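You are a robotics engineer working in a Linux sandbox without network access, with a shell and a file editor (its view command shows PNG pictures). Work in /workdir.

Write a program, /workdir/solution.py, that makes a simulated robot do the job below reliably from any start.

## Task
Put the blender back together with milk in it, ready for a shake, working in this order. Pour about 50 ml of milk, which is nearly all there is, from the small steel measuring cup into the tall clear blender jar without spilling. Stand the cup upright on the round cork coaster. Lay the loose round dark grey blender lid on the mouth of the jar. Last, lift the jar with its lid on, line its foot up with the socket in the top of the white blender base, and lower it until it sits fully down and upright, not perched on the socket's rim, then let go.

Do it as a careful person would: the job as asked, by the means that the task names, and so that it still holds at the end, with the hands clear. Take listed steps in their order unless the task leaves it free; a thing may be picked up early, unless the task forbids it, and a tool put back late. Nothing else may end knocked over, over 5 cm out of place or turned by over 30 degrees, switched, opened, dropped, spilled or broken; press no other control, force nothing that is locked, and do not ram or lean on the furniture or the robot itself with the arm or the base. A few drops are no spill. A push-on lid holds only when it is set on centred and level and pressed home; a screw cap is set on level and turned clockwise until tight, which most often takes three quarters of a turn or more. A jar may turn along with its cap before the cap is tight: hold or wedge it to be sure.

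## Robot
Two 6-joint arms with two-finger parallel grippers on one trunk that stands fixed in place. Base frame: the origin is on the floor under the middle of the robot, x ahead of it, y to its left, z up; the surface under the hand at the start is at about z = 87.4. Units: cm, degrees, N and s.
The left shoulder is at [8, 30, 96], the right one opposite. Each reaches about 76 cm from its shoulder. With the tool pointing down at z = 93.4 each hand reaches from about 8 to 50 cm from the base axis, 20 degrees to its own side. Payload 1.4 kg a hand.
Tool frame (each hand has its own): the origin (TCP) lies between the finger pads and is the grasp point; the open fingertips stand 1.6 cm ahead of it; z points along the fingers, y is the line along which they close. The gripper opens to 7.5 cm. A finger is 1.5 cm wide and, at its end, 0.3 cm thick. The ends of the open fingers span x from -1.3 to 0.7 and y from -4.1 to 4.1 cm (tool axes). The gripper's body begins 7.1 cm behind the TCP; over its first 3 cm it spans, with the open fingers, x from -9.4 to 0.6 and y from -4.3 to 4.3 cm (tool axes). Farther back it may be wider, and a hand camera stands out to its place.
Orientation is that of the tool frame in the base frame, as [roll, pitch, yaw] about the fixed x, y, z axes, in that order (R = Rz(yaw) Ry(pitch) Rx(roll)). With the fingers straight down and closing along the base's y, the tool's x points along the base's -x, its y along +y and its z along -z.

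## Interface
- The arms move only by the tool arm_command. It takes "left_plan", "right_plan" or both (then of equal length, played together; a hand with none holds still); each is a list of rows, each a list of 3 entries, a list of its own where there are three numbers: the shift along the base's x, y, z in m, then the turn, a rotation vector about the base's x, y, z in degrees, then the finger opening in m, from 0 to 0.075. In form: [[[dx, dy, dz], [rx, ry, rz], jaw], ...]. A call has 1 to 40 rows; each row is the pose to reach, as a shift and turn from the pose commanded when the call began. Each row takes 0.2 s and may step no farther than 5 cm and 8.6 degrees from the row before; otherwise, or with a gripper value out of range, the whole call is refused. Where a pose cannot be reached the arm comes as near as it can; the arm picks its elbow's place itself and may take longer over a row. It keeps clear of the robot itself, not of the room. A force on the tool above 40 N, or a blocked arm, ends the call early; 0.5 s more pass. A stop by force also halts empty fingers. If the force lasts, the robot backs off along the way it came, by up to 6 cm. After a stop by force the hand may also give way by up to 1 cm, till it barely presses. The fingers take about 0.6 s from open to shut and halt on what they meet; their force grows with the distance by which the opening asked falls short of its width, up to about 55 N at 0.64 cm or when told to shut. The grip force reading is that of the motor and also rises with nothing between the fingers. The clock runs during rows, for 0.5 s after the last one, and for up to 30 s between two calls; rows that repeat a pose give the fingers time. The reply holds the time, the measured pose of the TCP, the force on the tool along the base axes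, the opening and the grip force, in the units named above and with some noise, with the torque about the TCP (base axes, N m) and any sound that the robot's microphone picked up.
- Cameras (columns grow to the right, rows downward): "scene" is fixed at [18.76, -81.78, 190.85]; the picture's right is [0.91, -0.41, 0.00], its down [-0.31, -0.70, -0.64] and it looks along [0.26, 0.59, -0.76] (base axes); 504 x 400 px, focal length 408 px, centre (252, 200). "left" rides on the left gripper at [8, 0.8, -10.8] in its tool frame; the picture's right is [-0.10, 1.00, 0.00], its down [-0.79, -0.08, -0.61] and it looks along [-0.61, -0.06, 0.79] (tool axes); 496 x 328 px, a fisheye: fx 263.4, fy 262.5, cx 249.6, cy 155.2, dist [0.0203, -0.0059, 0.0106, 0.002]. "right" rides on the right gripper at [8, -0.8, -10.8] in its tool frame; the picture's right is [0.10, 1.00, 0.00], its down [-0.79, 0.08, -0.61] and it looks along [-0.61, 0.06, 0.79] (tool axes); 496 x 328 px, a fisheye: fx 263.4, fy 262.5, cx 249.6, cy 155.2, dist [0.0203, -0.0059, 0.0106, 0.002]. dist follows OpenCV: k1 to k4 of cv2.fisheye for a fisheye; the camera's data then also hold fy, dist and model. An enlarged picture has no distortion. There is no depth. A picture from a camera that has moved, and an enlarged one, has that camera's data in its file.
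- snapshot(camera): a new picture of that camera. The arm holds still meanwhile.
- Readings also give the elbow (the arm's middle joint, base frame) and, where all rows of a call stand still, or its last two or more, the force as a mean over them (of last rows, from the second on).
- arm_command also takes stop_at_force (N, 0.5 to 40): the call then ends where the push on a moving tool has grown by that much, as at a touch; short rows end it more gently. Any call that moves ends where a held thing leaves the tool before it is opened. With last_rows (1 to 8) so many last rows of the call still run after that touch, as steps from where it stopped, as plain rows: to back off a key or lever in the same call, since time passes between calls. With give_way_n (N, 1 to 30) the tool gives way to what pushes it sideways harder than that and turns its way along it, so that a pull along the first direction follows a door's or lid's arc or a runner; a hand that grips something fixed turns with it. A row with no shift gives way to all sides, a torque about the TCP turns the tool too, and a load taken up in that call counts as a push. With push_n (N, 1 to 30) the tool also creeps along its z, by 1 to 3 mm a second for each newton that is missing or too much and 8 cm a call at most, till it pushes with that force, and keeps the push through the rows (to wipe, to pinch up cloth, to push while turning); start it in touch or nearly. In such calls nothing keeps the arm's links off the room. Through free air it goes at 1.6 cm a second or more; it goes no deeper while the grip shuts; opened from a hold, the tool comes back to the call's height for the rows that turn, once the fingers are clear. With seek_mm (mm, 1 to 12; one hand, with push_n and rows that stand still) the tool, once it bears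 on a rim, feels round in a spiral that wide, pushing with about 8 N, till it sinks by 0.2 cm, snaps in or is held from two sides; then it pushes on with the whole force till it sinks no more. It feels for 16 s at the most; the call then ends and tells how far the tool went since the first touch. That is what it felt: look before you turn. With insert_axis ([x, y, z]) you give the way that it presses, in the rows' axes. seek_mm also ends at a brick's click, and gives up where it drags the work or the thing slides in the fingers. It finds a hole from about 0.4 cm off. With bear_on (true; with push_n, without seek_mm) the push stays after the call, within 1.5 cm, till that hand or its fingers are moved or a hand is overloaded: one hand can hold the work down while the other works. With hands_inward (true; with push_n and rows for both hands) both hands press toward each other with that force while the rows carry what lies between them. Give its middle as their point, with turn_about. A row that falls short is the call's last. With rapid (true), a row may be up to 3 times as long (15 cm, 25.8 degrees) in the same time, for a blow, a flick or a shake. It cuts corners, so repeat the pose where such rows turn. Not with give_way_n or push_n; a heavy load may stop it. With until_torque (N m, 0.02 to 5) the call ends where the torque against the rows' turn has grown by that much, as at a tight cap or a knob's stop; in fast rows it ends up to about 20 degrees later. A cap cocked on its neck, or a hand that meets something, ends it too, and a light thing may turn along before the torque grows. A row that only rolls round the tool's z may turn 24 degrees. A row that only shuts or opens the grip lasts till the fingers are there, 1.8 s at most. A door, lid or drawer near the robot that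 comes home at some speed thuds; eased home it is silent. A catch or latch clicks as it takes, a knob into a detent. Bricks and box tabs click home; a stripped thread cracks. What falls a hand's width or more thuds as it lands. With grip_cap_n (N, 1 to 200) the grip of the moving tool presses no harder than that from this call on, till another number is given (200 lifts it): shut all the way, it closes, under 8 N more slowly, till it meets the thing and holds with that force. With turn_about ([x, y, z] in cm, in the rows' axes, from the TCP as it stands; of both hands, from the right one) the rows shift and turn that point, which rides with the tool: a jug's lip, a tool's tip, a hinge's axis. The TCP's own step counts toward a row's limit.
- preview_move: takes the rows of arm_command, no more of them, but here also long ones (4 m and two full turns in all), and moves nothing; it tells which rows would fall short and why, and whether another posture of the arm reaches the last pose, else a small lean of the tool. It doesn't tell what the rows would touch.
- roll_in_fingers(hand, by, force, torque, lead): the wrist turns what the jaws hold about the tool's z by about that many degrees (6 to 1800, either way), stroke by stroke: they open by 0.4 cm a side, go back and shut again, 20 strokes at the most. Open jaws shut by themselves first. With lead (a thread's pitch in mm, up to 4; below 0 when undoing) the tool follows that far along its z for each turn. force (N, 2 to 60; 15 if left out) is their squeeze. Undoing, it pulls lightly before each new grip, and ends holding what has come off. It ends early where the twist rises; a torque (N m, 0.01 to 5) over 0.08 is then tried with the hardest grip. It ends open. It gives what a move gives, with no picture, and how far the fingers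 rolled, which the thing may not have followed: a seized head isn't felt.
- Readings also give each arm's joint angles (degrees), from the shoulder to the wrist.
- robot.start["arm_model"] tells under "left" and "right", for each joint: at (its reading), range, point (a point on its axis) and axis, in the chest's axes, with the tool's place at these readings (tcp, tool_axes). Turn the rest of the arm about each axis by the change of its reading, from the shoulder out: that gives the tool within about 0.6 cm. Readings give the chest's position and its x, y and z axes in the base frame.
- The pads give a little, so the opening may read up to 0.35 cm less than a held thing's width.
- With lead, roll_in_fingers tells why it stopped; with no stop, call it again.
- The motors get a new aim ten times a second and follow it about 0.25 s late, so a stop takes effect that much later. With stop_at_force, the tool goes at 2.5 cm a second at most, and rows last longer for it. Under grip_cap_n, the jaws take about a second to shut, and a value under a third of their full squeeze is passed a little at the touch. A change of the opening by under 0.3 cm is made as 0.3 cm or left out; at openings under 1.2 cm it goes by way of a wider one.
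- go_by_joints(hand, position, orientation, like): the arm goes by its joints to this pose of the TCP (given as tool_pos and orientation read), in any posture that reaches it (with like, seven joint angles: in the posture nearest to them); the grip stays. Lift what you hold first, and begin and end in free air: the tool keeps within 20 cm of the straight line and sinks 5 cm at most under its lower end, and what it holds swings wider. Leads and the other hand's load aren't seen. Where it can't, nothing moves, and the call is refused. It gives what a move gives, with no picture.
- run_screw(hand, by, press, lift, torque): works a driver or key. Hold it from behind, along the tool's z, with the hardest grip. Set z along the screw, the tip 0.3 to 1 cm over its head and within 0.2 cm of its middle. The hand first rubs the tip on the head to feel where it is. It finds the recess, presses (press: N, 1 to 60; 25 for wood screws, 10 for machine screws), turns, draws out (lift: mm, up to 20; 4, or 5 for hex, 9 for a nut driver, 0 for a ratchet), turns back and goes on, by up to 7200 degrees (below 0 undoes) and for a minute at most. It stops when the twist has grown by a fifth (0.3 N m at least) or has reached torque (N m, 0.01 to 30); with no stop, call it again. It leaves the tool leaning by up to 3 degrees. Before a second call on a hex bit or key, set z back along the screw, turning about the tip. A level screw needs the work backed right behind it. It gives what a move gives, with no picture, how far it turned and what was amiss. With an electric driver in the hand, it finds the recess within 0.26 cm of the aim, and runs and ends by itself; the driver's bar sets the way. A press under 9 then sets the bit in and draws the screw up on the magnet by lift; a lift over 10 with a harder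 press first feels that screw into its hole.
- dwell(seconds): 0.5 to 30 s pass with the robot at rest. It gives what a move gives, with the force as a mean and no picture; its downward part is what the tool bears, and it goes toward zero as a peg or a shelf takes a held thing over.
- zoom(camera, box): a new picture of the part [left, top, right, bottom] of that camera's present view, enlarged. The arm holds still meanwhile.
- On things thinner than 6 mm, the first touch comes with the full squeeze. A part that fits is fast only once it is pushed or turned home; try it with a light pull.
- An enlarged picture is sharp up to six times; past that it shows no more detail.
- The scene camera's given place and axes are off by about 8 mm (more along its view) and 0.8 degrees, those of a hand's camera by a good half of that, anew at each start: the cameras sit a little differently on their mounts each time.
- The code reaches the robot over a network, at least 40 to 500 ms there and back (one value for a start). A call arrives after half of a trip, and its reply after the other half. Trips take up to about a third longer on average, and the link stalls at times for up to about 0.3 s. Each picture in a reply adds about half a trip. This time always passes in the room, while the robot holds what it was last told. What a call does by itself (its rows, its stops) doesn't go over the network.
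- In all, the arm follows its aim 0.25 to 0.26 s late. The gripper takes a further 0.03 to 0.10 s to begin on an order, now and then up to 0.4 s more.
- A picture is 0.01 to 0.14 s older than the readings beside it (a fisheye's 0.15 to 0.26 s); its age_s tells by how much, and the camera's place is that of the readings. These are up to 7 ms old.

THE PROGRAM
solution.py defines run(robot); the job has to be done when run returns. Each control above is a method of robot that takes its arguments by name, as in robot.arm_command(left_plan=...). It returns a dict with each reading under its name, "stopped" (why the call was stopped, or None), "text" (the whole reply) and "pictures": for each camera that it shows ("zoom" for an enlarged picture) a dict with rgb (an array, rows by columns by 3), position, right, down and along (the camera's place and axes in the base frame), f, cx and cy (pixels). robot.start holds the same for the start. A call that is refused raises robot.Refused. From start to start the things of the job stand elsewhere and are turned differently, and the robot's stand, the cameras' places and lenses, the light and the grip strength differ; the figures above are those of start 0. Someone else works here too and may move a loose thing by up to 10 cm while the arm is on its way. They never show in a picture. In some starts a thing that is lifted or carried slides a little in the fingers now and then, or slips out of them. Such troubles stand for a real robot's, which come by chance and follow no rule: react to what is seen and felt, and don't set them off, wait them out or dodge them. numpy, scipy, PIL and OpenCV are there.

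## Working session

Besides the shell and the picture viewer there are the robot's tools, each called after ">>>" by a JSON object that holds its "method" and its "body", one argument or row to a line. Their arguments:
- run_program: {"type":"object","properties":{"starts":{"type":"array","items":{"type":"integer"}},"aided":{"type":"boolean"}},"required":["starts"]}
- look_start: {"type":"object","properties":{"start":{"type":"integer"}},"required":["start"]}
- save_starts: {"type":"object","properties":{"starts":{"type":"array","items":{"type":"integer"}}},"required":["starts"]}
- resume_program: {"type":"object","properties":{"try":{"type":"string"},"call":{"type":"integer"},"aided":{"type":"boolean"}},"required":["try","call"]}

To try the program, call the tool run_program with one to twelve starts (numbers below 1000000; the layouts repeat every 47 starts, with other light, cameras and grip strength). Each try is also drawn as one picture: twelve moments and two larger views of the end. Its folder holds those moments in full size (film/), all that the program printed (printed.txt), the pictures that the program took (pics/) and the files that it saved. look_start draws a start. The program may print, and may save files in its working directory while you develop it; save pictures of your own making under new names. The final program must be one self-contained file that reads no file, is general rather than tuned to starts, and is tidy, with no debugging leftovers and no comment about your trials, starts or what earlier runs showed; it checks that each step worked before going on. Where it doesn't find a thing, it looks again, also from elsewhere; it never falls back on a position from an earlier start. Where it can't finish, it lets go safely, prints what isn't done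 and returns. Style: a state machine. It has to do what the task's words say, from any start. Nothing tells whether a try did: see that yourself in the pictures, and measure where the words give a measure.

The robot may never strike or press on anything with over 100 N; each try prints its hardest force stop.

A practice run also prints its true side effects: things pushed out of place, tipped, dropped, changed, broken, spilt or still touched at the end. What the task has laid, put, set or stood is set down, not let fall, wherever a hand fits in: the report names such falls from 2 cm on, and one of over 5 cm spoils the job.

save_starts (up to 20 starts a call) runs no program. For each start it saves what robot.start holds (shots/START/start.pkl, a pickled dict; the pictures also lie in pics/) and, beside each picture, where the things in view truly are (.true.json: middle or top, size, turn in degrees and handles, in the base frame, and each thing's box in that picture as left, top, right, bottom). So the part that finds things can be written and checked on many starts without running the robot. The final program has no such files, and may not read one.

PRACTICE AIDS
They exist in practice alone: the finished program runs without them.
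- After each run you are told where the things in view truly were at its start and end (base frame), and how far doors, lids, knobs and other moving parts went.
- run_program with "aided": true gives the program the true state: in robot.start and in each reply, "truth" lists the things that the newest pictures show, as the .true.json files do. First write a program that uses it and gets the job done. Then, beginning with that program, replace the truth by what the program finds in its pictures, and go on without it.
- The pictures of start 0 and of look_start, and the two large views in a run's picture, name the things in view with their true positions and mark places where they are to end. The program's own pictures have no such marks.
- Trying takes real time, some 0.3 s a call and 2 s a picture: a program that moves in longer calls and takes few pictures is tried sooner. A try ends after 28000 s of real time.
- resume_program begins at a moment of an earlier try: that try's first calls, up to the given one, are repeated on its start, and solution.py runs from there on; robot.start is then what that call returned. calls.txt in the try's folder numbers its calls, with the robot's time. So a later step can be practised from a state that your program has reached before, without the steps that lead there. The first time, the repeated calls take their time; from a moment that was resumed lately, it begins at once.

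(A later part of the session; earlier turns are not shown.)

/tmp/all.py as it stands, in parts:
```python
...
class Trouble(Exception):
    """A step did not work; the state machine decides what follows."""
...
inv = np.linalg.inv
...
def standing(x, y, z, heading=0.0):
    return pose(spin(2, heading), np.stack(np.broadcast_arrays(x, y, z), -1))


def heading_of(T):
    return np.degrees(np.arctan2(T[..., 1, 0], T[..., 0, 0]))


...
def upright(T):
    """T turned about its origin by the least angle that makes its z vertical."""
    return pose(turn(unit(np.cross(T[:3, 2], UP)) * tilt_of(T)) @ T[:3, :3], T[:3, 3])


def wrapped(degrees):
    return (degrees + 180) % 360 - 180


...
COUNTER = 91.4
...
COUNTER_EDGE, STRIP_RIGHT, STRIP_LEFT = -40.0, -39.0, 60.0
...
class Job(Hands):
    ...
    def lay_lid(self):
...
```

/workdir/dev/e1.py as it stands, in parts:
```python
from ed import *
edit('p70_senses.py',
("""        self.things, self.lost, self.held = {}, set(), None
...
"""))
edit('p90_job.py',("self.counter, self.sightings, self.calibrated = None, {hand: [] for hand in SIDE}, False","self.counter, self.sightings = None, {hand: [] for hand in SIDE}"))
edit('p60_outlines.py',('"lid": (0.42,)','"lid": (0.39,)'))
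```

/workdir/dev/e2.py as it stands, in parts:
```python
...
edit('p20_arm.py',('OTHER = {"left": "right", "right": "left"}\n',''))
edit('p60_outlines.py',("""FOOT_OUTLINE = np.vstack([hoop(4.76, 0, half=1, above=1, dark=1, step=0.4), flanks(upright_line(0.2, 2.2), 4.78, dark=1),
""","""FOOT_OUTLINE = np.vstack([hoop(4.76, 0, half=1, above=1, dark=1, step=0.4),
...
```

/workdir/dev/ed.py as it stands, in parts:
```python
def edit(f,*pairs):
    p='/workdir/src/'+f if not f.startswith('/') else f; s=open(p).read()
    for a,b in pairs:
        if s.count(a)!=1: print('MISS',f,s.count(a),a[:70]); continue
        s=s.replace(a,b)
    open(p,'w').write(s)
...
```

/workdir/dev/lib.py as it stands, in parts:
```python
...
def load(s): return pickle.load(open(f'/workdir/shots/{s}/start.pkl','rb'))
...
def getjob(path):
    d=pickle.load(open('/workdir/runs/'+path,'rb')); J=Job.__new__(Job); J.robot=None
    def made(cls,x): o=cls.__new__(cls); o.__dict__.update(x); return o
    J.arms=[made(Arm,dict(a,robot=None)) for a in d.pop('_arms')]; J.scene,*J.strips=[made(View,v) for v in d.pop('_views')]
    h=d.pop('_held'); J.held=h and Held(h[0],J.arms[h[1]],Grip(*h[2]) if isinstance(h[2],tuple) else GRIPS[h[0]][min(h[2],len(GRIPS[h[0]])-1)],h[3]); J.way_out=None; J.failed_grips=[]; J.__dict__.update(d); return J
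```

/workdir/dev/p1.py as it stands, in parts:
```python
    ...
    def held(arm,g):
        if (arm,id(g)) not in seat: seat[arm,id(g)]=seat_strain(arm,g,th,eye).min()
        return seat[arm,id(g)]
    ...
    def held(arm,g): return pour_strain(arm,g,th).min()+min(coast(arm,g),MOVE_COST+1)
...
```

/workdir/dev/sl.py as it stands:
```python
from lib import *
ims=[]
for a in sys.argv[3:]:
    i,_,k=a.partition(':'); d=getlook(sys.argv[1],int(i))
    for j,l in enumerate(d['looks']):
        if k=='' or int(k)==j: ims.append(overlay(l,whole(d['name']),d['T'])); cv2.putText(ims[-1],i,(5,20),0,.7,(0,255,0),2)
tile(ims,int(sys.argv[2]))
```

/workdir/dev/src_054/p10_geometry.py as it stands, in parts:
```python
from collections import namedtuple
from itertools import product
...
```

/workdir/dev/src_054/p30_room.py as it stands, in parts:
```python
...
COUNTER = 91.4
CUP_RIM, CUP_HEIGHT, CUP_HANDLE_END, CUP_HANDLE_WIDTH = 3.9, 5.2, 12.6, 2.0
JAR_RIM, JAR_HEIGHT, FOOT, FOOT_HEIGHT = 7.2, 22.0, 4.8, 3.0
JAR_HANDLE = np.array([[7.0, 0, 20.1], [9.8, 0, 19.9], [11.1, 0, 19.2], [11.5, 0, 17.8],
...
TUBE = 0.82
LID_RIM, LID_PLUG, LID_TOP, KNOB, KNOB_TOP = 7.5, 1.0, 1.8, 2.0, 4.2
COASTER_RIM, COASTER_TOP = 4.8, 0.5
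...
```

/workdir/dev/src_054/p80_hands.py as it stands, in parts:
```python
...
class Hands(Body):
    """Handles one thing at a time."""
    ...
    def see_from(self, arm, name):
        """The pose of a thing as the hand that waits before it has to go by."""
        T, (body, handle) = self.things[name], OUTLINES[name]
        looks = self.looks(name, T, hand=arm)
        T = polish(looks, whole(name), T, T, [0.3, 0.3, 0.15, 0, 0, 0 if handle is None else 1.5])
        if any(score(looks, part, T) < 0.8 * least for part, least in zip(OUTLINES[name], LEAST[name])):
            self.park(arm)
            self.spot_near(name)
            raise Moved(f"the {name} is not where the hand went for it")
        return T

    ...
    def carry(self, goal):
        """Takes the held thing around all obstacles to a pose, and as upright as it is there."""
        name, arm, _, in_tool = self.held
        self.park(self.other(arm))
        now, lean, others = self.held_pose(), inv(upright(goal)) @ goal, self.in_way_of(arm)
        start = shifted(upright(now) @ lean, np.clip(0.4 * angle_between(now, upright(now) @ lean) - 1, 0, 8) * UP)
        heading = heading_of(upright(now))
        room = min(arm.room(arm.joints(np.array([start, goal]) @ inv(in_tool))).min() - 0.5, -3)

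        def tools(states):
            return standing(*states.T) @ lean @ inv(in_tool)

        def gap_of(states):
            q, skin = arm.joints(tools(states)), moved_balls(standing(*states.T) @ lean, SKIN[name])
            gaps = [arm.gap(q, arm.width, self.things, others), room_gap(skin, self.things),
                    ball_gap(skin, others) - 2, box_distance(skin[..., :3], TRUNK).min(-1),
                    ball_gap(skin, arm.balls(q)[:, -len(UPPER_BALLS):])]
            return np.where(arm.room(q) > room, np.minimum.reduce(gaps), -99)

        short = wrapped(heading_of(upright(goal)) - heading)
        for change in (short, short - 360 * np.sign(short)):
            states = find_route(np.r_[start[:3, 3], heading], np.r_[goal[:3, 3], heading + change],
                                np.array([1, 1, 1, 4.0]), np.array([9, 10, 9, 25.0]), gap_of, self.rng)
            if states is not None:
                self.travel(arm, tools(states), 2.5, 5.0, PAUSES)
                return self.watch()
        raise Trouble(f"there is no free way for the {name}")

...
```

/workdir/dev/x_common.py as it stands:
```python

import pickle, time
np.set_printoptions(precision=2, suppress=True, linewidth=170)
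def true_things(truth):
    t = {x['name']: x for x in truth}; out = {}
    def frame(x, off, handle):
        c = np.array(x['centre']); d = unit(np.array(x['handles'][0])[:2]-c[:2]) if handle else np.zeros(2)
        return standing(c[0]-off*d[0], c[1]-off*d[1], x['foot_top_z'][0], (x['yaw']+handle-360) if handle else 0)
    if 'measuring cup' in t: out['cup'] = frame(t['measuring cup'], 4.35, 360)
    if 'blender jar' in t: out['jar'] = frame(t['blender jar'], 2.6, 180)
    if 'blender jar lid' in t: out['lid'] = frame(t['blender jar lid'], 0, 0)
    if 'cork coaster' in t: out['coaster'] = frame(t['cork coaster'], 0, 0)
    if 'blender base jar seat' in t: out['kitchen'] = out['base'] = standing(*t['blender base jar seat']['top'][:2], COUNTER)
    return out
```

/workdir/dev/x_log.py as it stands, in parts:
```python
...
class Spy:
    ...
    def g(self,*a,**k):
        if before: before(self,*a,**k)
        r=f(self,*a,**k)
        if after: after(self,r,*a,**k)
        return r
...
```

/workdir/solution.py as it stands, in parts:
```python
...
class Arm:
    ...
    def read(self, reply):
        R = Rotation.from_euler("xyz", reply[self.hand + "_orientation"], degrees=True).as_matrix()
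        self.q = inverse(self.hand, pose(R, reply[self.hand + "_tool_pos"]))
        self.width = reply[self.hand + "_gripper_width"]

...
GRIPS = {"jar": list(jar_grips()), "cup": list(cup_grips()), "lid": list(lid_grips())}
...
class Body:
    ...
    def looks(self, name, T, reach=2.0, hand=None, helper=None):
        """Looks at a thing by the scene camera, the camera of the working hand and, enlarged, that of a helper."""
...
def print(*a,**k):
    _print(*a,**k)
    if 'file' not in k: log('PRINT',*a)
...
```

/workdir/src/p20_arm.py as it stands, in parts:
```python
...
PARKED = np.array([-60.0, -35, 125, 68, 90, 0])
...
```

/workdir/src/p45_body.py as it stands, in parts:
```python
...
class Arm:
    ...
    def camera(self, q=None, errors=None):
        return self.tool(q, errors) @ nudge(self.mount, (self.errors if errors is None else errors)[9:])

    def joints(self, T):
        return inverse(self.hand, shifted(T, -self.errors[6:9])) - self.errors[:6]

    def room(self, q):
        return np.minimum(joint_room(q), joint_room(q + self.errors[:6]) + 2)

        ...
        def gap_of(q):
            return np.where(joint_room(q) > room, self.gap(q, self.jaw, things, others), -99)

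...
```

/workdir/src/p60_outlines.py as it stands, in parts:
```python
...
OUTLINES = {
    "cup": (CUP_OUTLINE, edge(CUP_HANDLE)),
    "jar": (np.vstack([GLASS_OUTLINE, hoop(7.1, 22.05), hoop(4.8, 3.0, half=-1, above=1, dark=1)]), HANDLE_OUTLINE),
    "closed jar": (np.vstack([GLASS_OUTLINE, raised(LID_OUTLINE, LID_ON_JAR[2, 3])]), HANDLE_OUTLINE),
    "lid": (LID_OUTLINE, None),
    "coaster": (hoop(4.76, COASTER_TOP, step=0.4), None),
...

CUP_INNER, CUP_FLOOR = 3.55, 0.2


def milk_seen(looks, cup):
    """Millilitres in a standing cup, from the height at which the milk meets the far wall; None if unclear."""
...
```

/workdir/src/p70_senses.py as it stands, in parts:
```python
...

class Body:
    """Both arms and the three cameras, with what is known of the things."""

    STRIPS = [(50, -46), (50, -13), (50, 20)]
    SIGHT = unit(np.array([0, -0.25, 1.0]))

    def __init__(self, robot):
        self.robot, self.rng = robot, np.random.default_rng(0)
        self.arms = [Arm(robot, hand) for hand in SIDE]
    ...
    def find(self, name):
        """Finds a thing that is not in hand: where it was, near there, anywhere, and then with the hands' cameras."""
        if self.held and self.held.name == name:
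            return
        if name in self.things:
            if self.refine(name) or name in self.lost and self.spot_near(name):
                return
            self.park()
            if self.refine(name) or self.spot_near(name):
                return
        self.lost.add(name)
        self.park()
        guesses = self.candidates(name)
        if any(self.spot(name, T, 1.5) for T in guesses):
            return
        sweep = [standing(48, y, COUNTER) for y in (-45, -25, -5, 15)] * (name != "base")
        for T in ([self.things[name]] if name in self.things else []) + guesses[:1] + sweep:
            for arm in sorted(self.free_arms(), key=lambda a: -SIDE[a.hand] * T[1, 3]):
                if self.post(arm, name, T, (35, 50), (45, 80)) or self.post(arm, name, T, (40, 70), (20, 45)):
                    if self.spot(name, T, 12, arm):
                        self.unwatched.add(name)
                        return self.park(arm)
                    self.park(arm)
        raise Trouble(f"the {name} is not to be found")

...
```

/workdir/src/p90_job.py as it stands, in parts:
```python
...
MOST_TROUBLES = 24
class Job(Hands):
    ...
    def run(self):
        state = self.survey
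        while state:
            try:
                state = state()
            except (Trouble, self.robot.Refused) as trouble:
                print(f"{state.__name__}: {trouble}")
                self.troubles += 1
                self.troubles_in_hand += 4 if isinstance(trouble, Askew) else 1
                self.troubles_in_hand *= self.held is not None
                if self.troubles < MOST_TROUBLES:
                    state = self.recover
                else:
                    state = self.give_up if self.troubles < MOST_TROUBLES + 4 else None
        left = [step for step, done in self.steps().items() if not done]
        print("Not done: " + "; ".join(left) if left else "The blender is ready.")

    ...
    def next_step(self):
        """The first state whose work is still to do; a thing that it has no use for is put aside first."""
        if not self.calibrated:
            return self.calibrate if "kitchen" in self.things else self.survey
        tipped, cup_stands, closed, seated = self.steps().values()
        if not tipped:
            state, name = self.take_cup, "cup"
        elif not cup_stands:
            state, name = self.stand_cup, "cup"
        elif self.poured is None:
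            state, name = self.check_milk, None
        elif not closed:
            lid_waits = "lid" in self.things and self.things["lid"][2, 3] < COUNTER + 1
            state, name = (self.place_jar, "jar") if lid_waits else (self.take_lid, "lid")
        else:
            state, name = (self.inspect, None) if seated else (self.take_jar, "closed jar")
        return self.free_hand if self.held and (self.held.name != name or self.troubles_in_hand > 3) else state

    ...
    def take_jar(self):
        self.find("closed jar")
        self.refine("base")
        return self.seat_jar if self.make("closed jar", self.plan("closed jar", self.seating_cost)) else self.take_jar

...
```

```bash
cd /workdir/dev; grep -n "CUP_HANDLE_END\|JAR_RIM\|LID_PLUG\|KNOB_TOP\|OTHER" *.py | grep -v "^e[0-9]" | cut -c1-100 | head -5; cat > e3.py <<'E'
from ed import *
edit('p30_room.py',
("CUP_RIM, CUP_HEIGHT, CUP_HANDLE_END, CUP_HANDLE_WIDTH = 3.9, 5.2, 12.6, 2.0","CUP_RIM, CUP_HEIGHT, CUP_INNER, CUP_FLOOR = 3.9, 5.2, 3.55, 0.2"),
("JAR_RIM, JAR_HEIGHT, FOOT, FOOT_HEIGHT = 7.2, 22.0, 4.8, 3.0","JAR_HEIGHT, FOOT, FOOT_HEIGHT = 22.0, 4.8, 3.0"),
("LID_RIM, LID_PLUG, LID_TOP, KNOB, KNOB_TOP = 7.5, 1.0, 1.8, 2.0, 4.2","LID_RIM, LID_TOP, KNOB = 7.5, 1.8, 2.0"))
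edit('p60_outlines.py',("CUP_INNER, CUP_FLOOR = 3.55, 0.2\n\n\n",""))
edit('p80_hands.py',("        T, (body, handle) = self.things[name], OUTLINES[name]\n        looks = self.looks(name, T, hand=arm)","        T, handle = self.things[name], OUTLINES[name][1]\n        looks = self.looks(name, T, hand=arm)"))
edit('p10_geometry.py',("from collections import namedtuple",'''"""Pours the milk into the blender jar, stands the cup on the coaster, lays the lid on the jar and seats the jar.

The things are found by fitting their outlines to the pictures. Lengths are in cm and angles in degrees;
poses are 4 x 4 matrices in the base frame. The state machine is the class Job at the end.
"""

from collections import namedtuple'''))
E
python e3.py; cat mk.sh; sh mk.sh; python -c "
import ast;ast.parse(open('/workdir/solution.py').read())"; OMP_NUM_THREADS=1 python -c "
from lib import *
print(len(GRIPS['jar']))"
```

```text
#!/bin/bash
cd /workdir; cat src/p*.py dev/x_log.py > solution.py; [ -n "$1" ] && echo "RESUME='/workdir/runs/$1'" >> solution.py; [ -n "$2" ] && cat dev/$2 >> solution.py; python -m py_compile solution.py
72
```

>>> {"method": "run_program", "body": {
  "starts": [478,482],
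  "aided": true
}}

```text
start 478: the program ran to its end; ended at 3647 s after 2437 calls; force stops 0; side effects: blender jar/cap on the floor; blender jar/cap was dropped, not set down; picture: runs/055_start478/film.png
truly, at the start (base frame, cm): measuring cup middle [48.3, -18.3, 94.0], turned 7.0 degrees; blender jar middle [54.6, 0.0, 102.4], turned 180.0 degrees; cork coaster middle [49.2, 25.1, 91.6], turned -172.0 degrees; blender jar lid middle [50.0, -40.0, 93.5], turned -180.0 degrees; blender base jar seat top [76.5, -16.5, 104.9], turned -80.0 degrees; knotted salt sachet middle [47.5, 48.5, 95.5], turned 180.0 degrees; blender base dial middle [66.7, -18.2, 98.4], turned to 0.0 degrees (shut 0.0, open 140.0); kettle switch middle [69.4, -31.0, 95.2], turned to 0.0 degrees (shut 0.0, open 14.0); pot cupboard right door middle [39.9, 37.1, 48.7], turned to 0.0 degrees (shut 0.0, open 100.0); broccoli floret middle [70.2, 20.8, 100.8], turned -107.0 degrees; broccoli floret middle [68.2, 18.7, 105.2], turned -104.0 degrees; broccoli floret middle [68.3, 15.1, 101.3], turned -31.0 degrees; crumpled freezer bag middle [57.0, 64.0, 93.1], turned 180.0 degrees; breakfast top drawer middle [57.8, -1.7, 70.4], slid to 0.0 (shut 0.0, open 40.0); broccoli floret middle [71.4, 13.5, 96.0], turned -87.0 degrees
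truly, at the end (base frame, cm): measuring cup middle [46.5, 22.3, 94.5], turned -135.0 degrees; blender jar middle [43.6, 4.0, 102.4], turned 73.0 degrees; cork coaster middle [49.4, 25.3, 91.6], turned -171.0 degrees; blender jar lid middle [28.9, -14.2, 2.1], turned 70.0 degrees; aluminium dutch pot middle [-7.3, -66.6, 97.7], turned -156.0 degrees; aluminium dutch pot lid middle [-7.3, -66.6, 104.8], turned -162.0 degrees; knotted salt sachet middle [47.5, 48.5, 95.5], turned 180.0 degrees
truly, parts that move: blender base dial turns from 0 (shut) to 140 (open) degrees: 0 at the start, 0 to 0 on the way, 0 at the end; kettle switch turns from 0 (shut) to 14 (open) degrees: 0 at the start, 0 to 0 on the way, 0 at the end; pot cupboard right door turns from 0 (shut) to 100 (open) degrees: 0 at the start, 0 to 0 on the way, 0 at the end; breakfast top drawer slides from 0 (shut) to 400 (open) mm: 0 at the start, 0 to 0 on the way, 0 at the end; coffee maker brew button slides from 0 (shut) to 3 (open) mm: -0 at the start, -0 to -0 on the way, -0 at the end; kettle lid turns from 0 (shut) to 82 (open) degrees: -0 at the start, -0 to -0 on the way, -0 at the end; toaster cancel button slides from 0 (shut) to 2 (open) mm: -0 at the start, -0 to -0 on the way, -0 at the end; toaster browning dial turns from 0 (shut) to 250 (open) degrees: 100 at the start, 100 to 100 on the way, 100 at the end
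About 50 of 65 ml are in the jar.
lay_lid: stopped in row 9 (left hand): the held thing left the tool; the commanded pose is now the measured one
recover: the lid is not to be found
take_lid: the lid is not to be found
take_lid: the lid is not to be found
take_lid: the lid is not to be found
take_lid: the lid is not to be found
take_lid: the lid is not to be found
take_lid: the lid is not to be found
take_lid: the lid is not to be found
take_lid: the lid is not to be found
take_lid: the lid is not to be found
take_lid: the lid is not to be found
take_lid: the lid is not to be found
take_lid: the lid is not to be found
take_lid: the lid is not to be found
take_lid: the lid is not to be found
take_lid: the lid is not to be found
take_lid: the lid is not to be found
take_lid: the lid is not to be found
take_lid: the lid is not to be found
take_lid: the lid is not to be found
take_lid: the lid is not to be found
take_lid: the lid is not to be found
take_lid: the lid is not to be found
Not done: lay the lid on the jar; seat the jar in the base

start 482: the program ran to its end; ended at 645 s after 498 calls; force stops 0; side effects: none; picture: runs/055_start482/film.png
truly, at the start (base frame, cm): measuring cup middle [41.9, -29.1, 94.0], turned -75.0 degrees; blender jar middle [45.0, -10.8, 102.4], turned -2.0 degrees; cork coaster middle [49.9, 5.8, 91.6], turned -148.0 degrees; blender jar lid middle [50.0, -50.0, 93.5], turned -180.0 degrees; blender base jar seat top [76.5, -26.5, 104.9], turned -80.0 degrees; knotted salt sachet middle [47.5, 38.5, 95.5], turned 180.0 degrees; crumpled freezer bag middle [57.0, 54.0, 93.1], turned 180.0 degrees; small cutting board middle [56.0, 58.5, 91.6], turned -180.0 degrees; blender base dial middle [66.7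, -28.2, 98.4], turned to 0.0 degrees (shut 0.0, open 140.0); kettle switch middle [69.4, -41.0, 95.2], turned to 0.0 degrees (shut 0.0, open 14.0); pot cupboard right door middle [39.9, 27.1, 48.7], turned to 0.0 degrees (shut 0.0, open 100.0); breakfast top drawer middle [57.8, -11.7, 70.4], slid to 0.0 (shut 0.0, open 40.0)
truly, at the end (base frame, cm): measuring cup middle [45.9, 4.9, 94.5], turned -166.0 degrees; blender jar middle [74.5, -24.7, 115.9], turned -45.0 degrees; cork coaster middle [50.0, 5.9, 91.6], turned -148.0 degrees; blender jar lid middle [76.3, -26.5, 128.4], turned -45.0 degrees; knotted salt sachet middle [47.5, 38.5, 95.5], turned 180.0 degrees; aluminium dutch pot lid middle [-7.3, -76.5, 104.8], turned -155.0 degrees; aluminium dutch pot middle [-7.3, -76.5, 97.7], turned -155.0 degrees
truly, parts that move: blender base dial turns from 0 (shut) to 140 (open) degrees: 0 at the start, 0 to 0 on the way, 0 at the end; kettle switch turns from 0 (shut) to 14 (open) degrees: 0 at the start, 0 to 0 on the way, 0 at the end; pot cupboard right door turns from 0 (shut) to 100 (open) degrees: 0 at the start, 0 to 0 on the way, 0 at the end; breakfast top drawer slides from 0 (shut) to 400 (open) mm: 0 at the start, 0 to 0 on the way, 0 at the end; coffee maker brew button slides from 0 (shut) to 3 (open) mm: -0 at the start, -0 to -0 on the way, -0 at the end; kettle lid turns from 0 (shut) to 82 (open) degrees: -0 at the start, -0 to -0 on the way, -0 at the end; toaster cancel button slides from 0 (shut) to 2 (open) mm: -0 at the start, -0 to -0 on the way, -0 at the end; toaster browning dial turns from 0 (shut) to 250 (open) degrees: 100 at the start, 100 to 100 on the way, 100 at the end
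take_cup: the cup has slid in the fingers
About 52 of 64 ml are in the jar.
place_jar: the jar has slid in the fingers
place_jar: the jar has slid in the fingers
lay_lid: the lid has slid in the fingers
The blender is ready.
```

```bash
cd /workdir/runs/055_start478; grep -n "== take_lid" log.txt | head -1; awk '/== check_milk/{p=1} p{print; n++} n>75{exit}' log.txt | grep -v " fit " | cut -c1-210 | tail -48; grep -n "left the tool" calls.txt | head; ls film
```

```text
72: 405 #299 == take_lid real 624 cpu 118 pics 159
 382 #280 held jar (44.95,7.04,93.08 h-90.5 t2.2) d [-0.01 -0.12  0.16] [-0.6 -0.7  1. ] [0.36 0.3 ] w 1.55 F 56.8 TRUE [43.7, 4.0, 104.2] y89.0 t3 z92.5 L43
 382 #282 held jar (44.95,7.08,93.10 h-90.6 t2.0) d [0.   0.04 0.02] [ 0.1  0.  -0.1] [0.36 0.29] w 1.55 F 56.8 TRUE [43.7, 4.0, 104.2] y89.0 t3 z92.6 L44
 389 #285 held jar (45.18,7.19,93.66 h-89.1 t1.5) d [-0.31 -0.48 -0.13] [-1.7  0.8  1.1] [0.35 0.24] w 1.55 F 57.3 TRUE [44.2, 4.2, 104.6] y90.0 t1 z93.4 L45
 397 #291 lowered [-0.15  0.12 -0.17]
 402 #296 refine jar True (45.44,8.07,91.40 h-89.9 t0.0) d [0.26 0.3  0.  ] [0.34 0.13] TRUE [44.3, 4.5, 102.4] y89.0 t0 z91.4 L46
 404 #297 == place_jar real 618 cpu 118 pics 158
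 404 #298 refine jar True (45.49,7.72,91.40 h-90.5 t0.0) d [ 0.05 -0.35  0.  ] [0.47] TRUE [44.3, 4.5, 102.4] y89.0 t0 z91.4 L47
 404 #298 plan jar 0.9 right b-77/l98/z14 None
 405 #299 == take_lid real 624 cpu 118 pics 159
 405 #300 refine lid True (51.65,-38.97,91.40 h0.0 t0.0) d [0.01 0.01 0.  ] [0.76] TRUE [50.0, -40.0, 93.5] y-180.0 t0 z91.4 L48
 405 #301 refine jar True (45.48,7.75,91.40 h-90.6 t0.0) d [-0.01  0.04  0.  ] [0.46] TRUE [44.3, 4.5, 102.4] y89.0 t0 z91.4 L49
 405 #301 plan lid 4.8 right hdl52 (45.32,-17.35,91.40 h30.0 t0.0)
 422 #314 closed 3.83 F 57.8
 425 #318 held lid (51.63,-39.34,93.15 h1.7 t0.8) d [ 0.02 -0.02 -0.19] [-0.5  0.1  1.7] [0.47 0.25] w 3.83 F 57.1 TRUE [49.9, -39.8, 95.6] y-180.0 t1 z93.3 L50
 430 #324 held lid (51.63,-39.32,93.89 h0.5 t0.4) d [-0.05 -0.02  0.07] [ 0.3 -0.1  0.4] [0.47 0.22] w 3.83 F 56.8 TRUE [49.9, -39.9, 96.3] y178.0 t1 z94.1 L51
 436 #328 held lid (48.56,-27.93,94.72 h11.7 t0.6) d [-0.03 -0.13 -0.  ] [-0.3  0.1 -1.5] [0.33 0.24] w 3.83 F 57.1 TRUE [47.0, -28.5, 97.1] y-169.0 t1 z94.9 L52
 440 #332 held lid (45.11,-17.74,93.92 h28.3 t1.1) d [-0.12 -0.1   0.05] [-0.7 -0.6 -0.5] [0.39 0.19] w 3.83 F 56.4 TRUE [43.7, -18.3, 96.2] y-152.0 t1 z94.1 L53
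 440 #334 held lid (45.11,-17.75,93.91 h28.2 t1.2) d [-0.01 -0.01 -0.01] [-0.1 -0.1 -0.1] [0.39 0.19] w 3.83 F 56.4 TRUE [43.6, -18.3, 96.2] y-152.0 t0 z94.1 L54
 456 #344 lowered [-0.   -0.11 -0.22]
 460 #349 refine lid True (45.25,-17.03,91.40 h0.0 t0.0) d [-0.07  0.44  0.  ] [0.54 0.06] TRUE [43.9, -17.9, 93.5] y-150.0 t0 z91.4 L55
 462 #350 == take_lid real 790 cpu 134 pics 181
 462 #351 refine lid True (45.24,-16.99,91.40 h0.0 t0.0) d [-0.    0.04  0.  ] [0.55] TRUE [43.9, -17.9, 93.5] y-150.0 t0 z91.4 L56
 462 #352 refine jar True (45.49,7.71,91.40 h-90.4 t0.0) d [ 0.02 -0.05  0.  ] [0.5] TRUE [44.3, 4.5, 102.4] y89.0 t0 z91.4 L57
 462 #352 plan lid 0.2 left hdl52 None
 495 #376 closed 3.86 F 57.0
 498 #380 held lid (44.71,-16.42,91.59 h-0.1 t3.6) d [ 0.09  0.11 -0.05] [-0.1  0.1  0. ] [0.34 0.11] w 3.86 F 57.0 TRUE [43.4, -17.1, 93.9] y-150.0 t4 z91.3 L58
 507 #386 == lay_lid real 911 cpu 140 pics 191
 507 #389 held lid (45.37,-17.42,92.87 h-1.7 t0.9) d [ 0.11 -0.1  -0.25] [-0.4 -1.  -1.7] [0.25 0.22] w 3.86 F 56.8 TRUE [43.9, -17.8, 95.4] y-149.0 t1 z93.2 L59
 514 #390 STOPPED arm_command stopped in row 9 (left hand): the held thing left the tool; the commanded pose is now the measured one
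 514 #390 SOUND heard: thud, thud, thud
 514 #390 PRINT lay_lid: stopped in row 9 (left hand): the held thing left the tool; the commanded pose is now the measured one
 514 #390 == recover real 933 cpu 144 pics 194
 519 #395 missing? lid [-0.02  0.37] TRUE [28.9, -14.2, 2.1] y70.0 t0 z0.0 L60
 519 #396 missing? lid [-0.02  0.37] TRUE [28.9, -14.2, 2.1] y70.0 t0 z0.0 L61
 519 #397 refine lid False (37.65,-13.02,91.40 h0.0 t0.0) d [0. 0. 0.] [-0.06] TRUE [28.9, -14.2, 2.1] y70.0 t0 z0.0 L62
 530 #401 refine lid False (37.65,-13.02,91.40 h0.0 t0.0) d [0. 0. 0.] [-0.09] TRUE [28.9, -14.2, 2.1] y70.0 t0 z0.0 L64
 665 #485 PRINT recover: the lid is not to be found
 665 #485 == recover real 1386 cpu 181 pics 262
 666 #487 == place_jar real 1389 cpu 181 pics 263
 666 #488 refine jar True (45.48,7.75,91.40 h-90.5 t0.0) d [-0.02  0.04  0.  ] [0.45] TRUE [44.3, 4.5, 102.4] y89.0 t0 z91.4 L80
 666 #488 plan jar 5.5 left b-86/l90/z13 (45.32,7.65,91.40 h-105.0 t0.0)
 688 #502 closed 1.52 F 57.1
 691 #506 held jar (45.53,7.76,93.20 h-90.2 t0.4) d [ 0.17 -0.18 -0.03] [-0.5 -0.6  0.8] [0.29 0.24] w 1.52 F 56.4 TRUE [44.5, 4.4, 103.9] y89.0 t1 z92.7 L81
 695 #510 held jar (45.39,8.47,94.05 h-90.1 t1.3) d [-0.05  0.42  0.04] [ 1.4 -0.1  0.1] [0.36 0.23] w 1.52 F 57.0 TRUE [44.3, 4.6, 104.8] y89.0 t1 z93.6 L82
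 700 #514 held jar (45.22,8.12,94.30 h-104.6 t0.9) d [-0.33 -0.09 -0.15] [-0.6  1.2  0.1] [0.32 0.23] w 1.52 F 56.9 TRUE [43.5, 4.4, 105.1] y74.0 t1 z93.9 L83
 700 #516 held jar (45.22,8.14,94.33 h-104.6 t1.0) d [0.   0.02 0.03] [ 0.2 -0.   0. ] [0.3  0.24] w 1.52 F 56.9 TRUE [43.5, 4.4, 105.1] y74.0 t1 z93.9 L84
 711 #520 lowered [ 0.08 -0.22 -0.05]
 716 #525 refine jar True (45.48,7.23,91.40 h-105.8 t0.0) d [ 0.08 -0.2   0.  ] [0.42 0.15] TRUE [43.6, 4.0, 102.4] y73.0 t0 z91.4 L85
00_0s.png
01_97s.png
02_192s.png
03_308s.png
04_602s.png
05_926s.png
06_1279s.png
07_1758s.png
08_2402s.png
09_2812s.png
10_3289s.png
11_3647s.png
```

```bash
cd /workdir/runs/055_start478; sed -n '376,394p' calls.txt | cut -c1-260; ls pics | awk -F_ '$1+0>=375 && $1+0<=400' | head -30; cd ..; grep -h "left the tool" 0[3-5]*/log.txt | grep STOPPED | wc -l; for f in $(grep -l "left the tool" 0[3-5]*/log.txt); do echo $f $(grep -B3 -m1 "left the tool" $f | cut -c1-110 | tr '\n' '|'); done | cut -c1-420
```

```text
376 494.8 s arm_command
377 496.6 s arm_command
378 498.4 s arm_command
379 498.6 s zoom
380 498.7 s snapshot
381 502.5 s arm_command
382 503.5 s arm_command
383 504.3 s arm_command
384 505.1 s arm_command
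385 506.1 s arm_command
386 507.0 s arm_command
387 508.3 s zoom
388 508.5 s zoom
389 508.7 s snapshot
390 513.8 s arm_command
391 514.6 s go_by_joints
392 515.8 s arm_command
393 517.5 s arm_command
394 519.0 s arm_command
387_zoom.json
387_zoom.png
388_right.json
388_right.png
390_zoom.json
390_zoom.png
391_zoom.json
391_zoom.png
392_zoom.json
392_zoom.png
395_zoom.json
395_zoom.png
397_zoom.json
397_zoom.png
399_zoom.json
399_zoom.png
8
038_start12/log.txt 455 #277 closed 3.85| 459 #281 held lid (52.65,-48.84,93.07 h-0.0 t1.5) d [ 0.25 0.14 -0.18] [ 0.5 0.5 -0.2] [0.21 0.15] w 3.85 T| 463 #282 == lay_lid real 776 cpu 95 pics 145| 467 #284 STOPPED arm_command stopped in row 9 (right hand): the held thing left the tool; the commanded pose |
039_start7/log.txt 330 #223 plan lid 0.1 right hdl52 None| 348 #240 closed 3.86| 352 #244 held lid (45.84,-44.95,92.50 h0.5 t0.7) d [-0.07 -0.08 -1.46] [-0.6 0.6 0.4] [0.42 0.35] w 3.82 TR| 356 #245 STOPPED arm_command stopped in row 3 (right hand): the held thing left the tool; the commanded pose |
039_start9/log.txt 156 #108 closed 0.49| 160 #110 PRINT take_cup: the cup has slipped out of the fingers| 160 #110 == recover real 320 cpu 57 pics 75| 160 #111 STOPPED arm_command stopped in row 1 (right hand): the held thing left the tool; the commanded pose |
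049_start28/log.txt 163 #95 plan cup 8.2 right rim25 (44.76,-32.97,91.40 h-120.0 t0.0)| 186 #110 closed 0.43 F 54.5| 190 #114 held cup (44.42,-31.11,93.46 h8.4 t1.6) d [ 0.33 0.46 -0.13] [ 0.7 -1.4 -2.2] [0.52 0.52] w 0.39 F | 194 #115 STOPPED arm_command stopped in row 2 (right hand): the held thing left the tool; the commanded pose |
051_start36/log.txt 256 #149 refine jar True (42.59,-9.33,91.40 h1.5 t0.0) d [-0. 0.01 0. ] [0.53] TRUE [44.7, -10.1, 102.4]| 256 #149 plan cup 0.0 right hdl52 None| 275 #161 closed 1.78 F 56.4| 279 #163 STOPPED arm_command stopped in row 5 (right hand): the held thing left the tool; the commanded pose |
051_start44/log.txt 191 #98 refine jar True (47.00,-2.26,91.40 h1.7 t0.0) d [ 0.02 -0.04 0. ] [0.44] TRUE [49.0, -2.5, 102.4] y| 191 #98 plan cup 1.5 right hdl58 None| 218 #116 closed 1.76 F 51.8| 222 #118 STOPPED arm_command stopped in row 5 (right hand): the held thing left the tool; the commanded pose |
054_start475/log.txt 226 #152 refine jar True (44.63,-10.19,91.40 h-23.4 t0.0) d [-0.04 0.07 0. ] [0.46] TRUE [46.4, -11.7, 102| 226 #152 plan cup 0.0 right hdl52 None| 245 #168 closed 1.76 F 52.7| 249 #170 STOPPED arm_command stopped in row 5 (right hand): the held thing left the tool; the commanded pose |
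055_start478/log.txt 498 #380 held lid (44.71,-16.42,91.59 h-0.1 t3.6) d [ 0.09 0.11 -0.05] [-0.1 0.1 0. ] [0.34 0.11] w 3.86 F| 507 #386 == lay_lid real 911 cpu 140 pics 191| 507 #389 held lid (45.37,-17.42,92.87 h-1.7 t0.9) d [ 0.11 -0.1 -0.25] [-0.4 -1. -1.7] [0.25 0.22] w 3.86 F| 514 #390 STOPPED arm_command stopped in row 9 (left hand): the held thing left the tool; the commanded pose i|
```

```bash
cd /workdir/dev; OMP_NUM_THREADS=1 python sl.py 055_start478 2 58 59
```

```text
(no output)
```

View /workdir/dev/a.png

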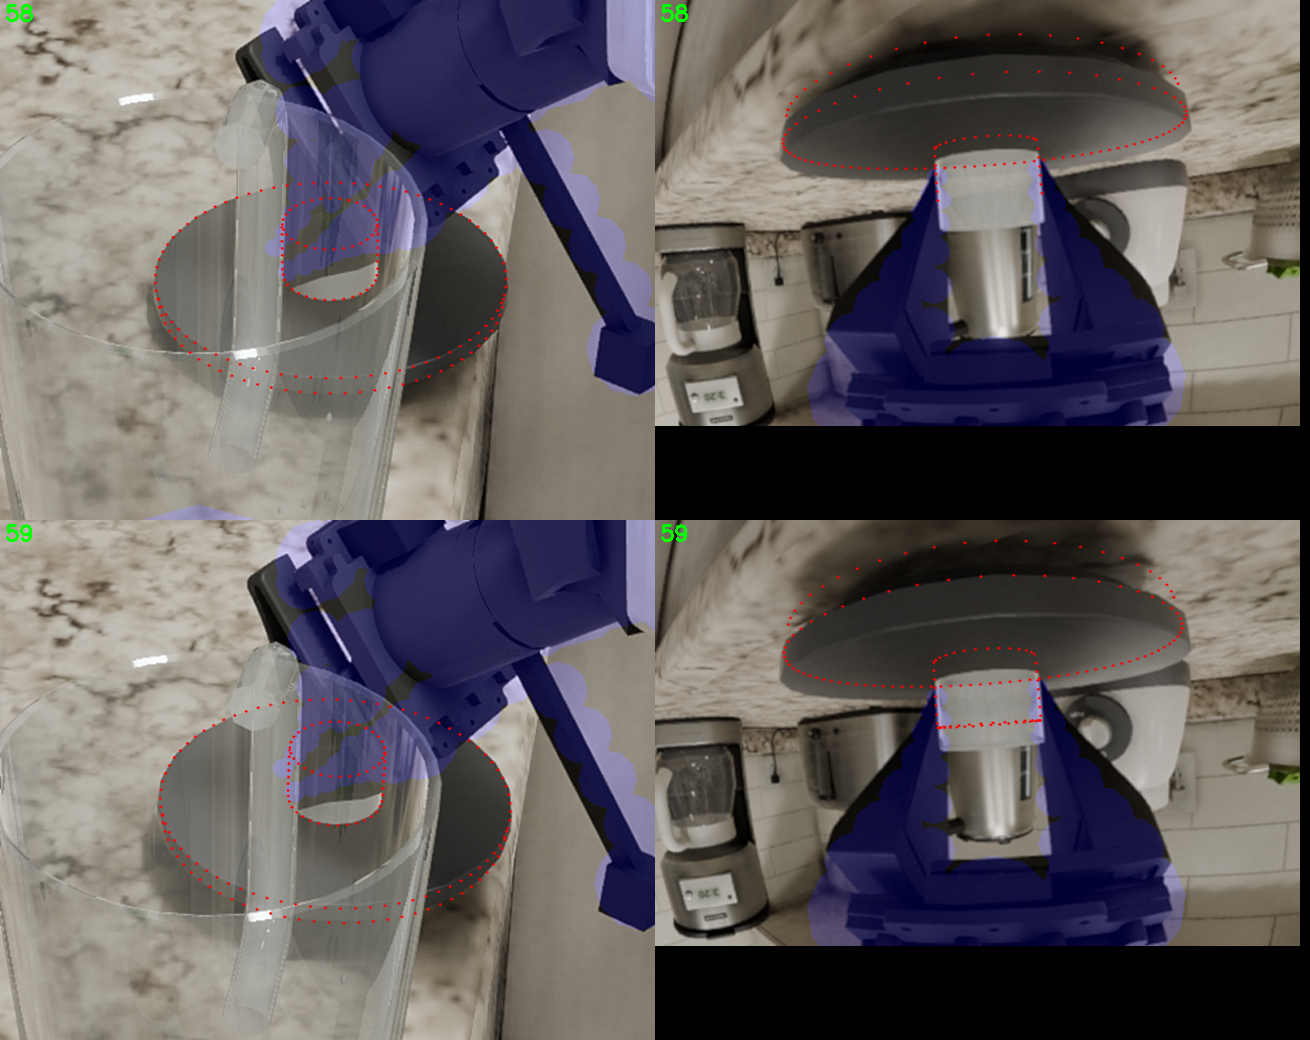

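```bash
cd /workdir/dev; cat > e4.py <<'E'
from ed import *
edit('p80_hands.py',
('''        """Takes the held thing around all obstacles to a pose, and as upright as it is there."""
''','''        """Takes the held thing around all obstacles to a pose, as upright as it is there.

        Where there is such a way, it stays over the counter and does not pass over the floor.
        """
'''),
("""            return np.where(arm.room(q) > room, np.minimum.reduce(gaps), -99)

        short = wrapped(heading_of(upright(goal)) - heading)
        for change in (short, short - 360 * np.sign(short)):
""","""            return np.where((arm.room(q) > room) & (states[:, 0] > least_x), np.minimum.reduce(gaps), -99)

        short = wrapped(heading_of(upright(goal)) - heading)
        inside = min(start[0, 3], goal[0, 3], self.things["kitchen"][0, 3] + COUNTER_EDGE + 7) - 0.5
        for change, least_x in product((short, short - 360 * np.sign(short)), (inside, inside - 4, -np.inf)):
"""))
edit('p70_senses.py',
('''class Body:''','''class Lost(Trouble):
    """A thing is seen nowhere, by any camera."""


class Body:'''),
('raise Trouble(f"the {name} is not to be found")','raise Lost(f"the {name} is not to be found")'))
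edit('p90_job.py',
("""                self.troubles += 1
""","""                self.troubles += 4 if isinstance(trouble, Lost) else 1
"""),
("state = self.give_up if self.troubles < MOST_TROUBLES + 4 else None","state = self.give_up if self.troubles < MOST_TROUBLES + 8 else None"))
E
python e4.py; cat > c1.py <<'E'
import lib
from lib import *
class Done(Exception): pass
fr=lib.find_route; calls=[]
def find_route(s,g,*a):
    t=time.time(); r=fr(s,g,*a); calls.append((None if r is None else 'min x %.0f (ends %.0f %.0f) top %.0f len %.0f'%(r[:,0].min(),s[0],g[0],r[:,2].max()-COUNTER,np.linalg.norm(np.diff(r[:,:3],axis=0),axis=1).sum()),round(time.time()-t,1)))
    return r
lib.find_route=find_route
def stop(*a,**k): raise Done
Hands.travel=stop; Hands.park=lambda *a:None
for run in sys.argv[1:]:
  for p in sorted(glob.glob(f'../runs/{run}/state*.pkl')):
    d=pickle.load(open(p,'rb'))
    if d['_state'] not in('pour','stand_cup','lay_lid','seat_jar') or not d['_held']: continue
    J=getjob(p[8:]); calls.clear()
    for a in J.arms:
        if a is not J.held.arm: a.q=PARKED.copy()
    try: getattr(J,d['_state'])()
    except Done: pass
    except Exception as e: print('EXC',repr(e))
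    print(p[8:],d['_state'],'edge %.0f'%(J.things['kitchen'][0,3]-40),calls)
E
OMP_NUM_THREADS=1 python c1.py 055_start478 '054_start47[0-7]' 2>&1 | cut -c1-200
```

```text
055_start478/state164.pkl pour edge 38 [('min x 45 (ends 45 56) top 25 len 34', 1.0)]
055_start478/state191.pkl stand_cup edge 38 [('min x 45 (ends 56 50) top 24 len 44', 2.2)]
055_start478/state386.pkl lay_lid edge 38 [(None, 5.8), (None, 5.9), ('min x 35 (ends 45 45) top 24 len 44', 2.1)]
054_start470/state134.pkl pour edge 38 [('min x 55 (ends 55 55) top 25 len 30', 0.9)]
054_start470/state156.pkl stand_cup edge 38 [('min x 46 (ends 55 46) top 25 len 48', 1.4)]
054_start470/state276.pkl lay_lid edge 38 [('min x 50 (ends 52 50) top 26 len 44', 1.2)]
054_start470/state345.pkl seat_jar edge 38 [('min x 50 (ends 50 75) top 20 len 36', 1.6)]
054_start471/state117.pkl pour edge 37 [('min x 51 (ends 55 51) top 26 len 45', 1.1)]
054_start471/state144.pkl stand_cup edge 37 [('min x 44 (ends 51 44) top 25 len 34', 1.0)]
054_start471/state275.pkl lay_lid edge 37 [('min x 46 (ends 50 48) top 26 len 49', 1.1)]
054_start471/state334.pkl seat_jar edge 37 [('min x 48 (ends 48 74) top 21 len 37', 1.8)]
054_start472/state110.pkl pour edge 38 [('min x 48 (ends 48 48) top 26 len 47', 1.1)]
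054_start472/state137.pkl stand_cup edge 38 [('min x 45 (ends 48 51) top 23 len 30', 1.1)]
054_start472/state263.pkl lay_lid edge 38 [('min x 44 (ends 51 45) top 26 len 48', 1.0)]
054_start472/state321.pkl seat_jar edge 38 [('min x 45 (ends 45 75) top 22 len 38', 1.8)]
054_start473/state200.pkl pour edge 37 [('min x 45 (ends 45 49) top 26 len 42', 1.0)]
054_start473/state227.pkl stand_cup edge 37 [('min x 48 (ends 49 54) top 24 len 35', 1.2)]
054_start473/state337.pkl lay_lid edge 37 [('min x 45 (ends 51 45) top 26 len 43', 1.1)]
054_start473/state391.pkl seat_jar edge 37 [('min x 45 (ends 45 74) top 21 len 39', 1.9)]
054_start474/state150.pkl pour edge 37 [('min x 45 (ends 45 48) top 27 len 45', 1.0)]
054_start474/state176.pkl stand_cup edge 37 [('min x 46 (ends 48 50) top 25 len 32', 0.9)]
054_start474/state303.pkl lay_lid edge 37 [('min x 45 (ends 51 45) top 26 len 45', 1.0)]
054_start474/state363.pkl seat_jar edge 37 [('min x 45 (ends 45 74) top 20 len 38', 1.7)]
054_start475/state200.pkl pour edge 37 [('min x 44 (ends 44 47) top 24 len 31', 1.0)]
054_start475/state240.pkl pour edge 37 [('min x 46 (ends 46 49) top 27 len 5', 0.0)]
054_start475/state258.pkl stand_cup edge 37 [('min x 48 (ends 48 53) top 25 len 38', 1.1)]
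054_start475/state324.pkl lay_lid edge 37 [('min x 45 (ends 51 45) top 26 len 50', 1.2)]
054_start475/state378.pkl seat_jar edge 37 [('min x 45 (ends 45 74) top 20 len 39', 2.3)]
054_start476/state118.pkl pour edge 36 [('min x 47 (ends 49 47) top 25 len 42', 1.1)]
054_start476/state141.pkl stand_cup edge 36 [('min x 46 (ends 47 49) top 24 len 30', 0.9)]
054_start476/state314.pkl lay_lid edge 36 [(None, 5.3), ('min x 39 (ends 48 44) top 24 len 40', 5.2)]
054_start476/state375.pkl seat_jar edge 36 [('min x 44 (ends 44 73) top 20 len 43', 1.8)]
054_start477/state126.pkl pour edge 32 [('min x 47 (ends 47 48) top 24 len 36', 1.1)]
054_start477/state150.pkl stand_cup edge 32 [('min x 42 (ends 49 45) top 24 len 41', 3.2)]
054_start477/state262.pkl lay_lid edge 32 [('min x 44 (ends 46 44) top 25 len 47', 1.0)]
054_start477/state325.pkl seat_jar edge 32 [('min x 44 (ends 44 69) top 20 len 37', 1.8)]
```

```bash
cd /workdir/dev; cat > c2.py <<'E'
import lib
from lib import *
class Done(Exception): pass
def find_route(s,g,scale,spread,gap_of,rng):
    print(s,g); arm=J.held.arm
    for z in (s[2],98,102,106,110,114,118):
        st=np.array([[s[0],y,z,h] for y in np.linspace(s[1],g[1],6) for h in np.arange(-60,61,5.)+s[3]])
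        G=gap_of(st).reshape(6,-1); print(z,G.max(1).round(1),(np.arange(-60,61,5.)+s[3])[G.argmax(1)].round(),(G>0.9).sum(1))
        q=arm.joints(standing(s[0],s[1],z,s[3])@inv(J.held.T)); print('     ',q.round(),arm.room(q).round(1))
    raise Done
lib.find_route=find_route
Hands.park=lambda *a:None
for p in ('055_start478/state386.pkl','054_start476/state314.pkl'):
    J=getjob(p)
    for a in J.arms:
        if a is not J.held.arm: a.q=PARKED.copy()
    try: J.lay_lid()
    except Done: pass
E
OMP_NUM_THREADS=1 python c2.py
```

```text
[ 45.26 -17.32  93.12  -0.  ] [ 45.49   7.71 115.3   -0.38]
93.11707241230361 [ 1.7  1.7 -0.3 -1.3 -3.8 -4.6] [-40. -10.  45.  35.  60.  40.] [13 11  0  0  0  0]
      [ 55.  47.  54.  32. 111.  23.] 20.3
98 [ 6.4  1.8 -0.4 -3.1 -4.1 -7. ] [ -0.  -0.  35.  50.  45. -60.] [10  8  0  0  0  0]
      [ 55.  50.  36.  47. 111.  23.] 2.0
102 [-99.    1.4  -0.2  -3.4  -4.   -5.4] [-60.  -0.  20.  25.  -5. -60.] [0 3 0 0 0 0]
      [ 55.  52.  24.  57. 111.  23.] -9.6
106 [-99.    1.1   0.6  -1.4  -1.4  -1.4] [-60. -25. -55. -60. -60. -60.] [0 2 0 0 0 0]
      [ 55.  49.  24.  60. 111.  23.] -9.6
110 [-99.  -99.    0.4  -2.1  -0.8   0.1] [-60. -60.  -5. -45. -55. -45.] [0 0 0 0 0 0]
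      [ 55.  46.  24.  63. 111.  23.] -9.6
114 [-99.  -99.  -99.  -99.    0.7   0.6] [-60. -60. -60. -60. -10. -40.] [0 0 0 0 0 0]
      [ 55.  43.  24.  66. 111.  23.] -9.6
118 [-99. -99. -99. -99. -99. -99.] [-60. -60. -60. -60. -60. -60.] [0 0 0 0 0 0]
      [ 55.  40.  24.  69. 111.  23.] -9.6
[ 47.57 -17.34  94.41   0.06] [ 44.27   8.24 115.3   16.65]
94.40533026553808 [ 3.   3.   2.5 -1.1 -4.7 -5.5] [ 0. 20. 40. 60. 60. 35.] [10 10  8  0  0  0]
      [49. 48. 49. 29. 87.  1.] 14.6
98 [ 5.6  6.6  2.2 -2.5 -4.2 -5. ] [  5.  30.  40.  45. -45.  20.] [3 9 9 0 0 0]
      [49. 52. 33. 40. 87.  1.] -1.2
102 [-99.    6.5   1.9  -2.8  -4.4  -5.2] [-60.  25.  40. -35. -20. -40.] [0 6 7 0 0 0]
      [49. 52. 24. 49. 87.  1.] -9.8
106 [-99.  -99.    1.4  -1.4  -1.5  -1.4] [-60. -60.  30. -25. -30. -35.] [0 0 5 0 0 0]
      [49. 49. 24. 52. 87.  1.] -9.8
110 [-99.  -99.  -99.    0.4  -1.2   0. ] [-60. -60. -60.  25. -20.   0.] [0 0 0 0 0 0]
      [49. 46. 24. 55. 87.  1.] -9.8
114 [-99.  -99.  -99.  -99.  -99.    0.6] [-60. -60. -60. -60. -60.  25.] [0 0 0 0 0 0]
      [49. 43. 24. 58. 87.  1.] -9.8
118 [-99. -99. -99. -99. -99. -99.] [-60. -60. -60. -60. -60. -60.] [0 0 0 0 0 0]
      [49. 40. 24. 61. 87.  1.] -9.8
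```

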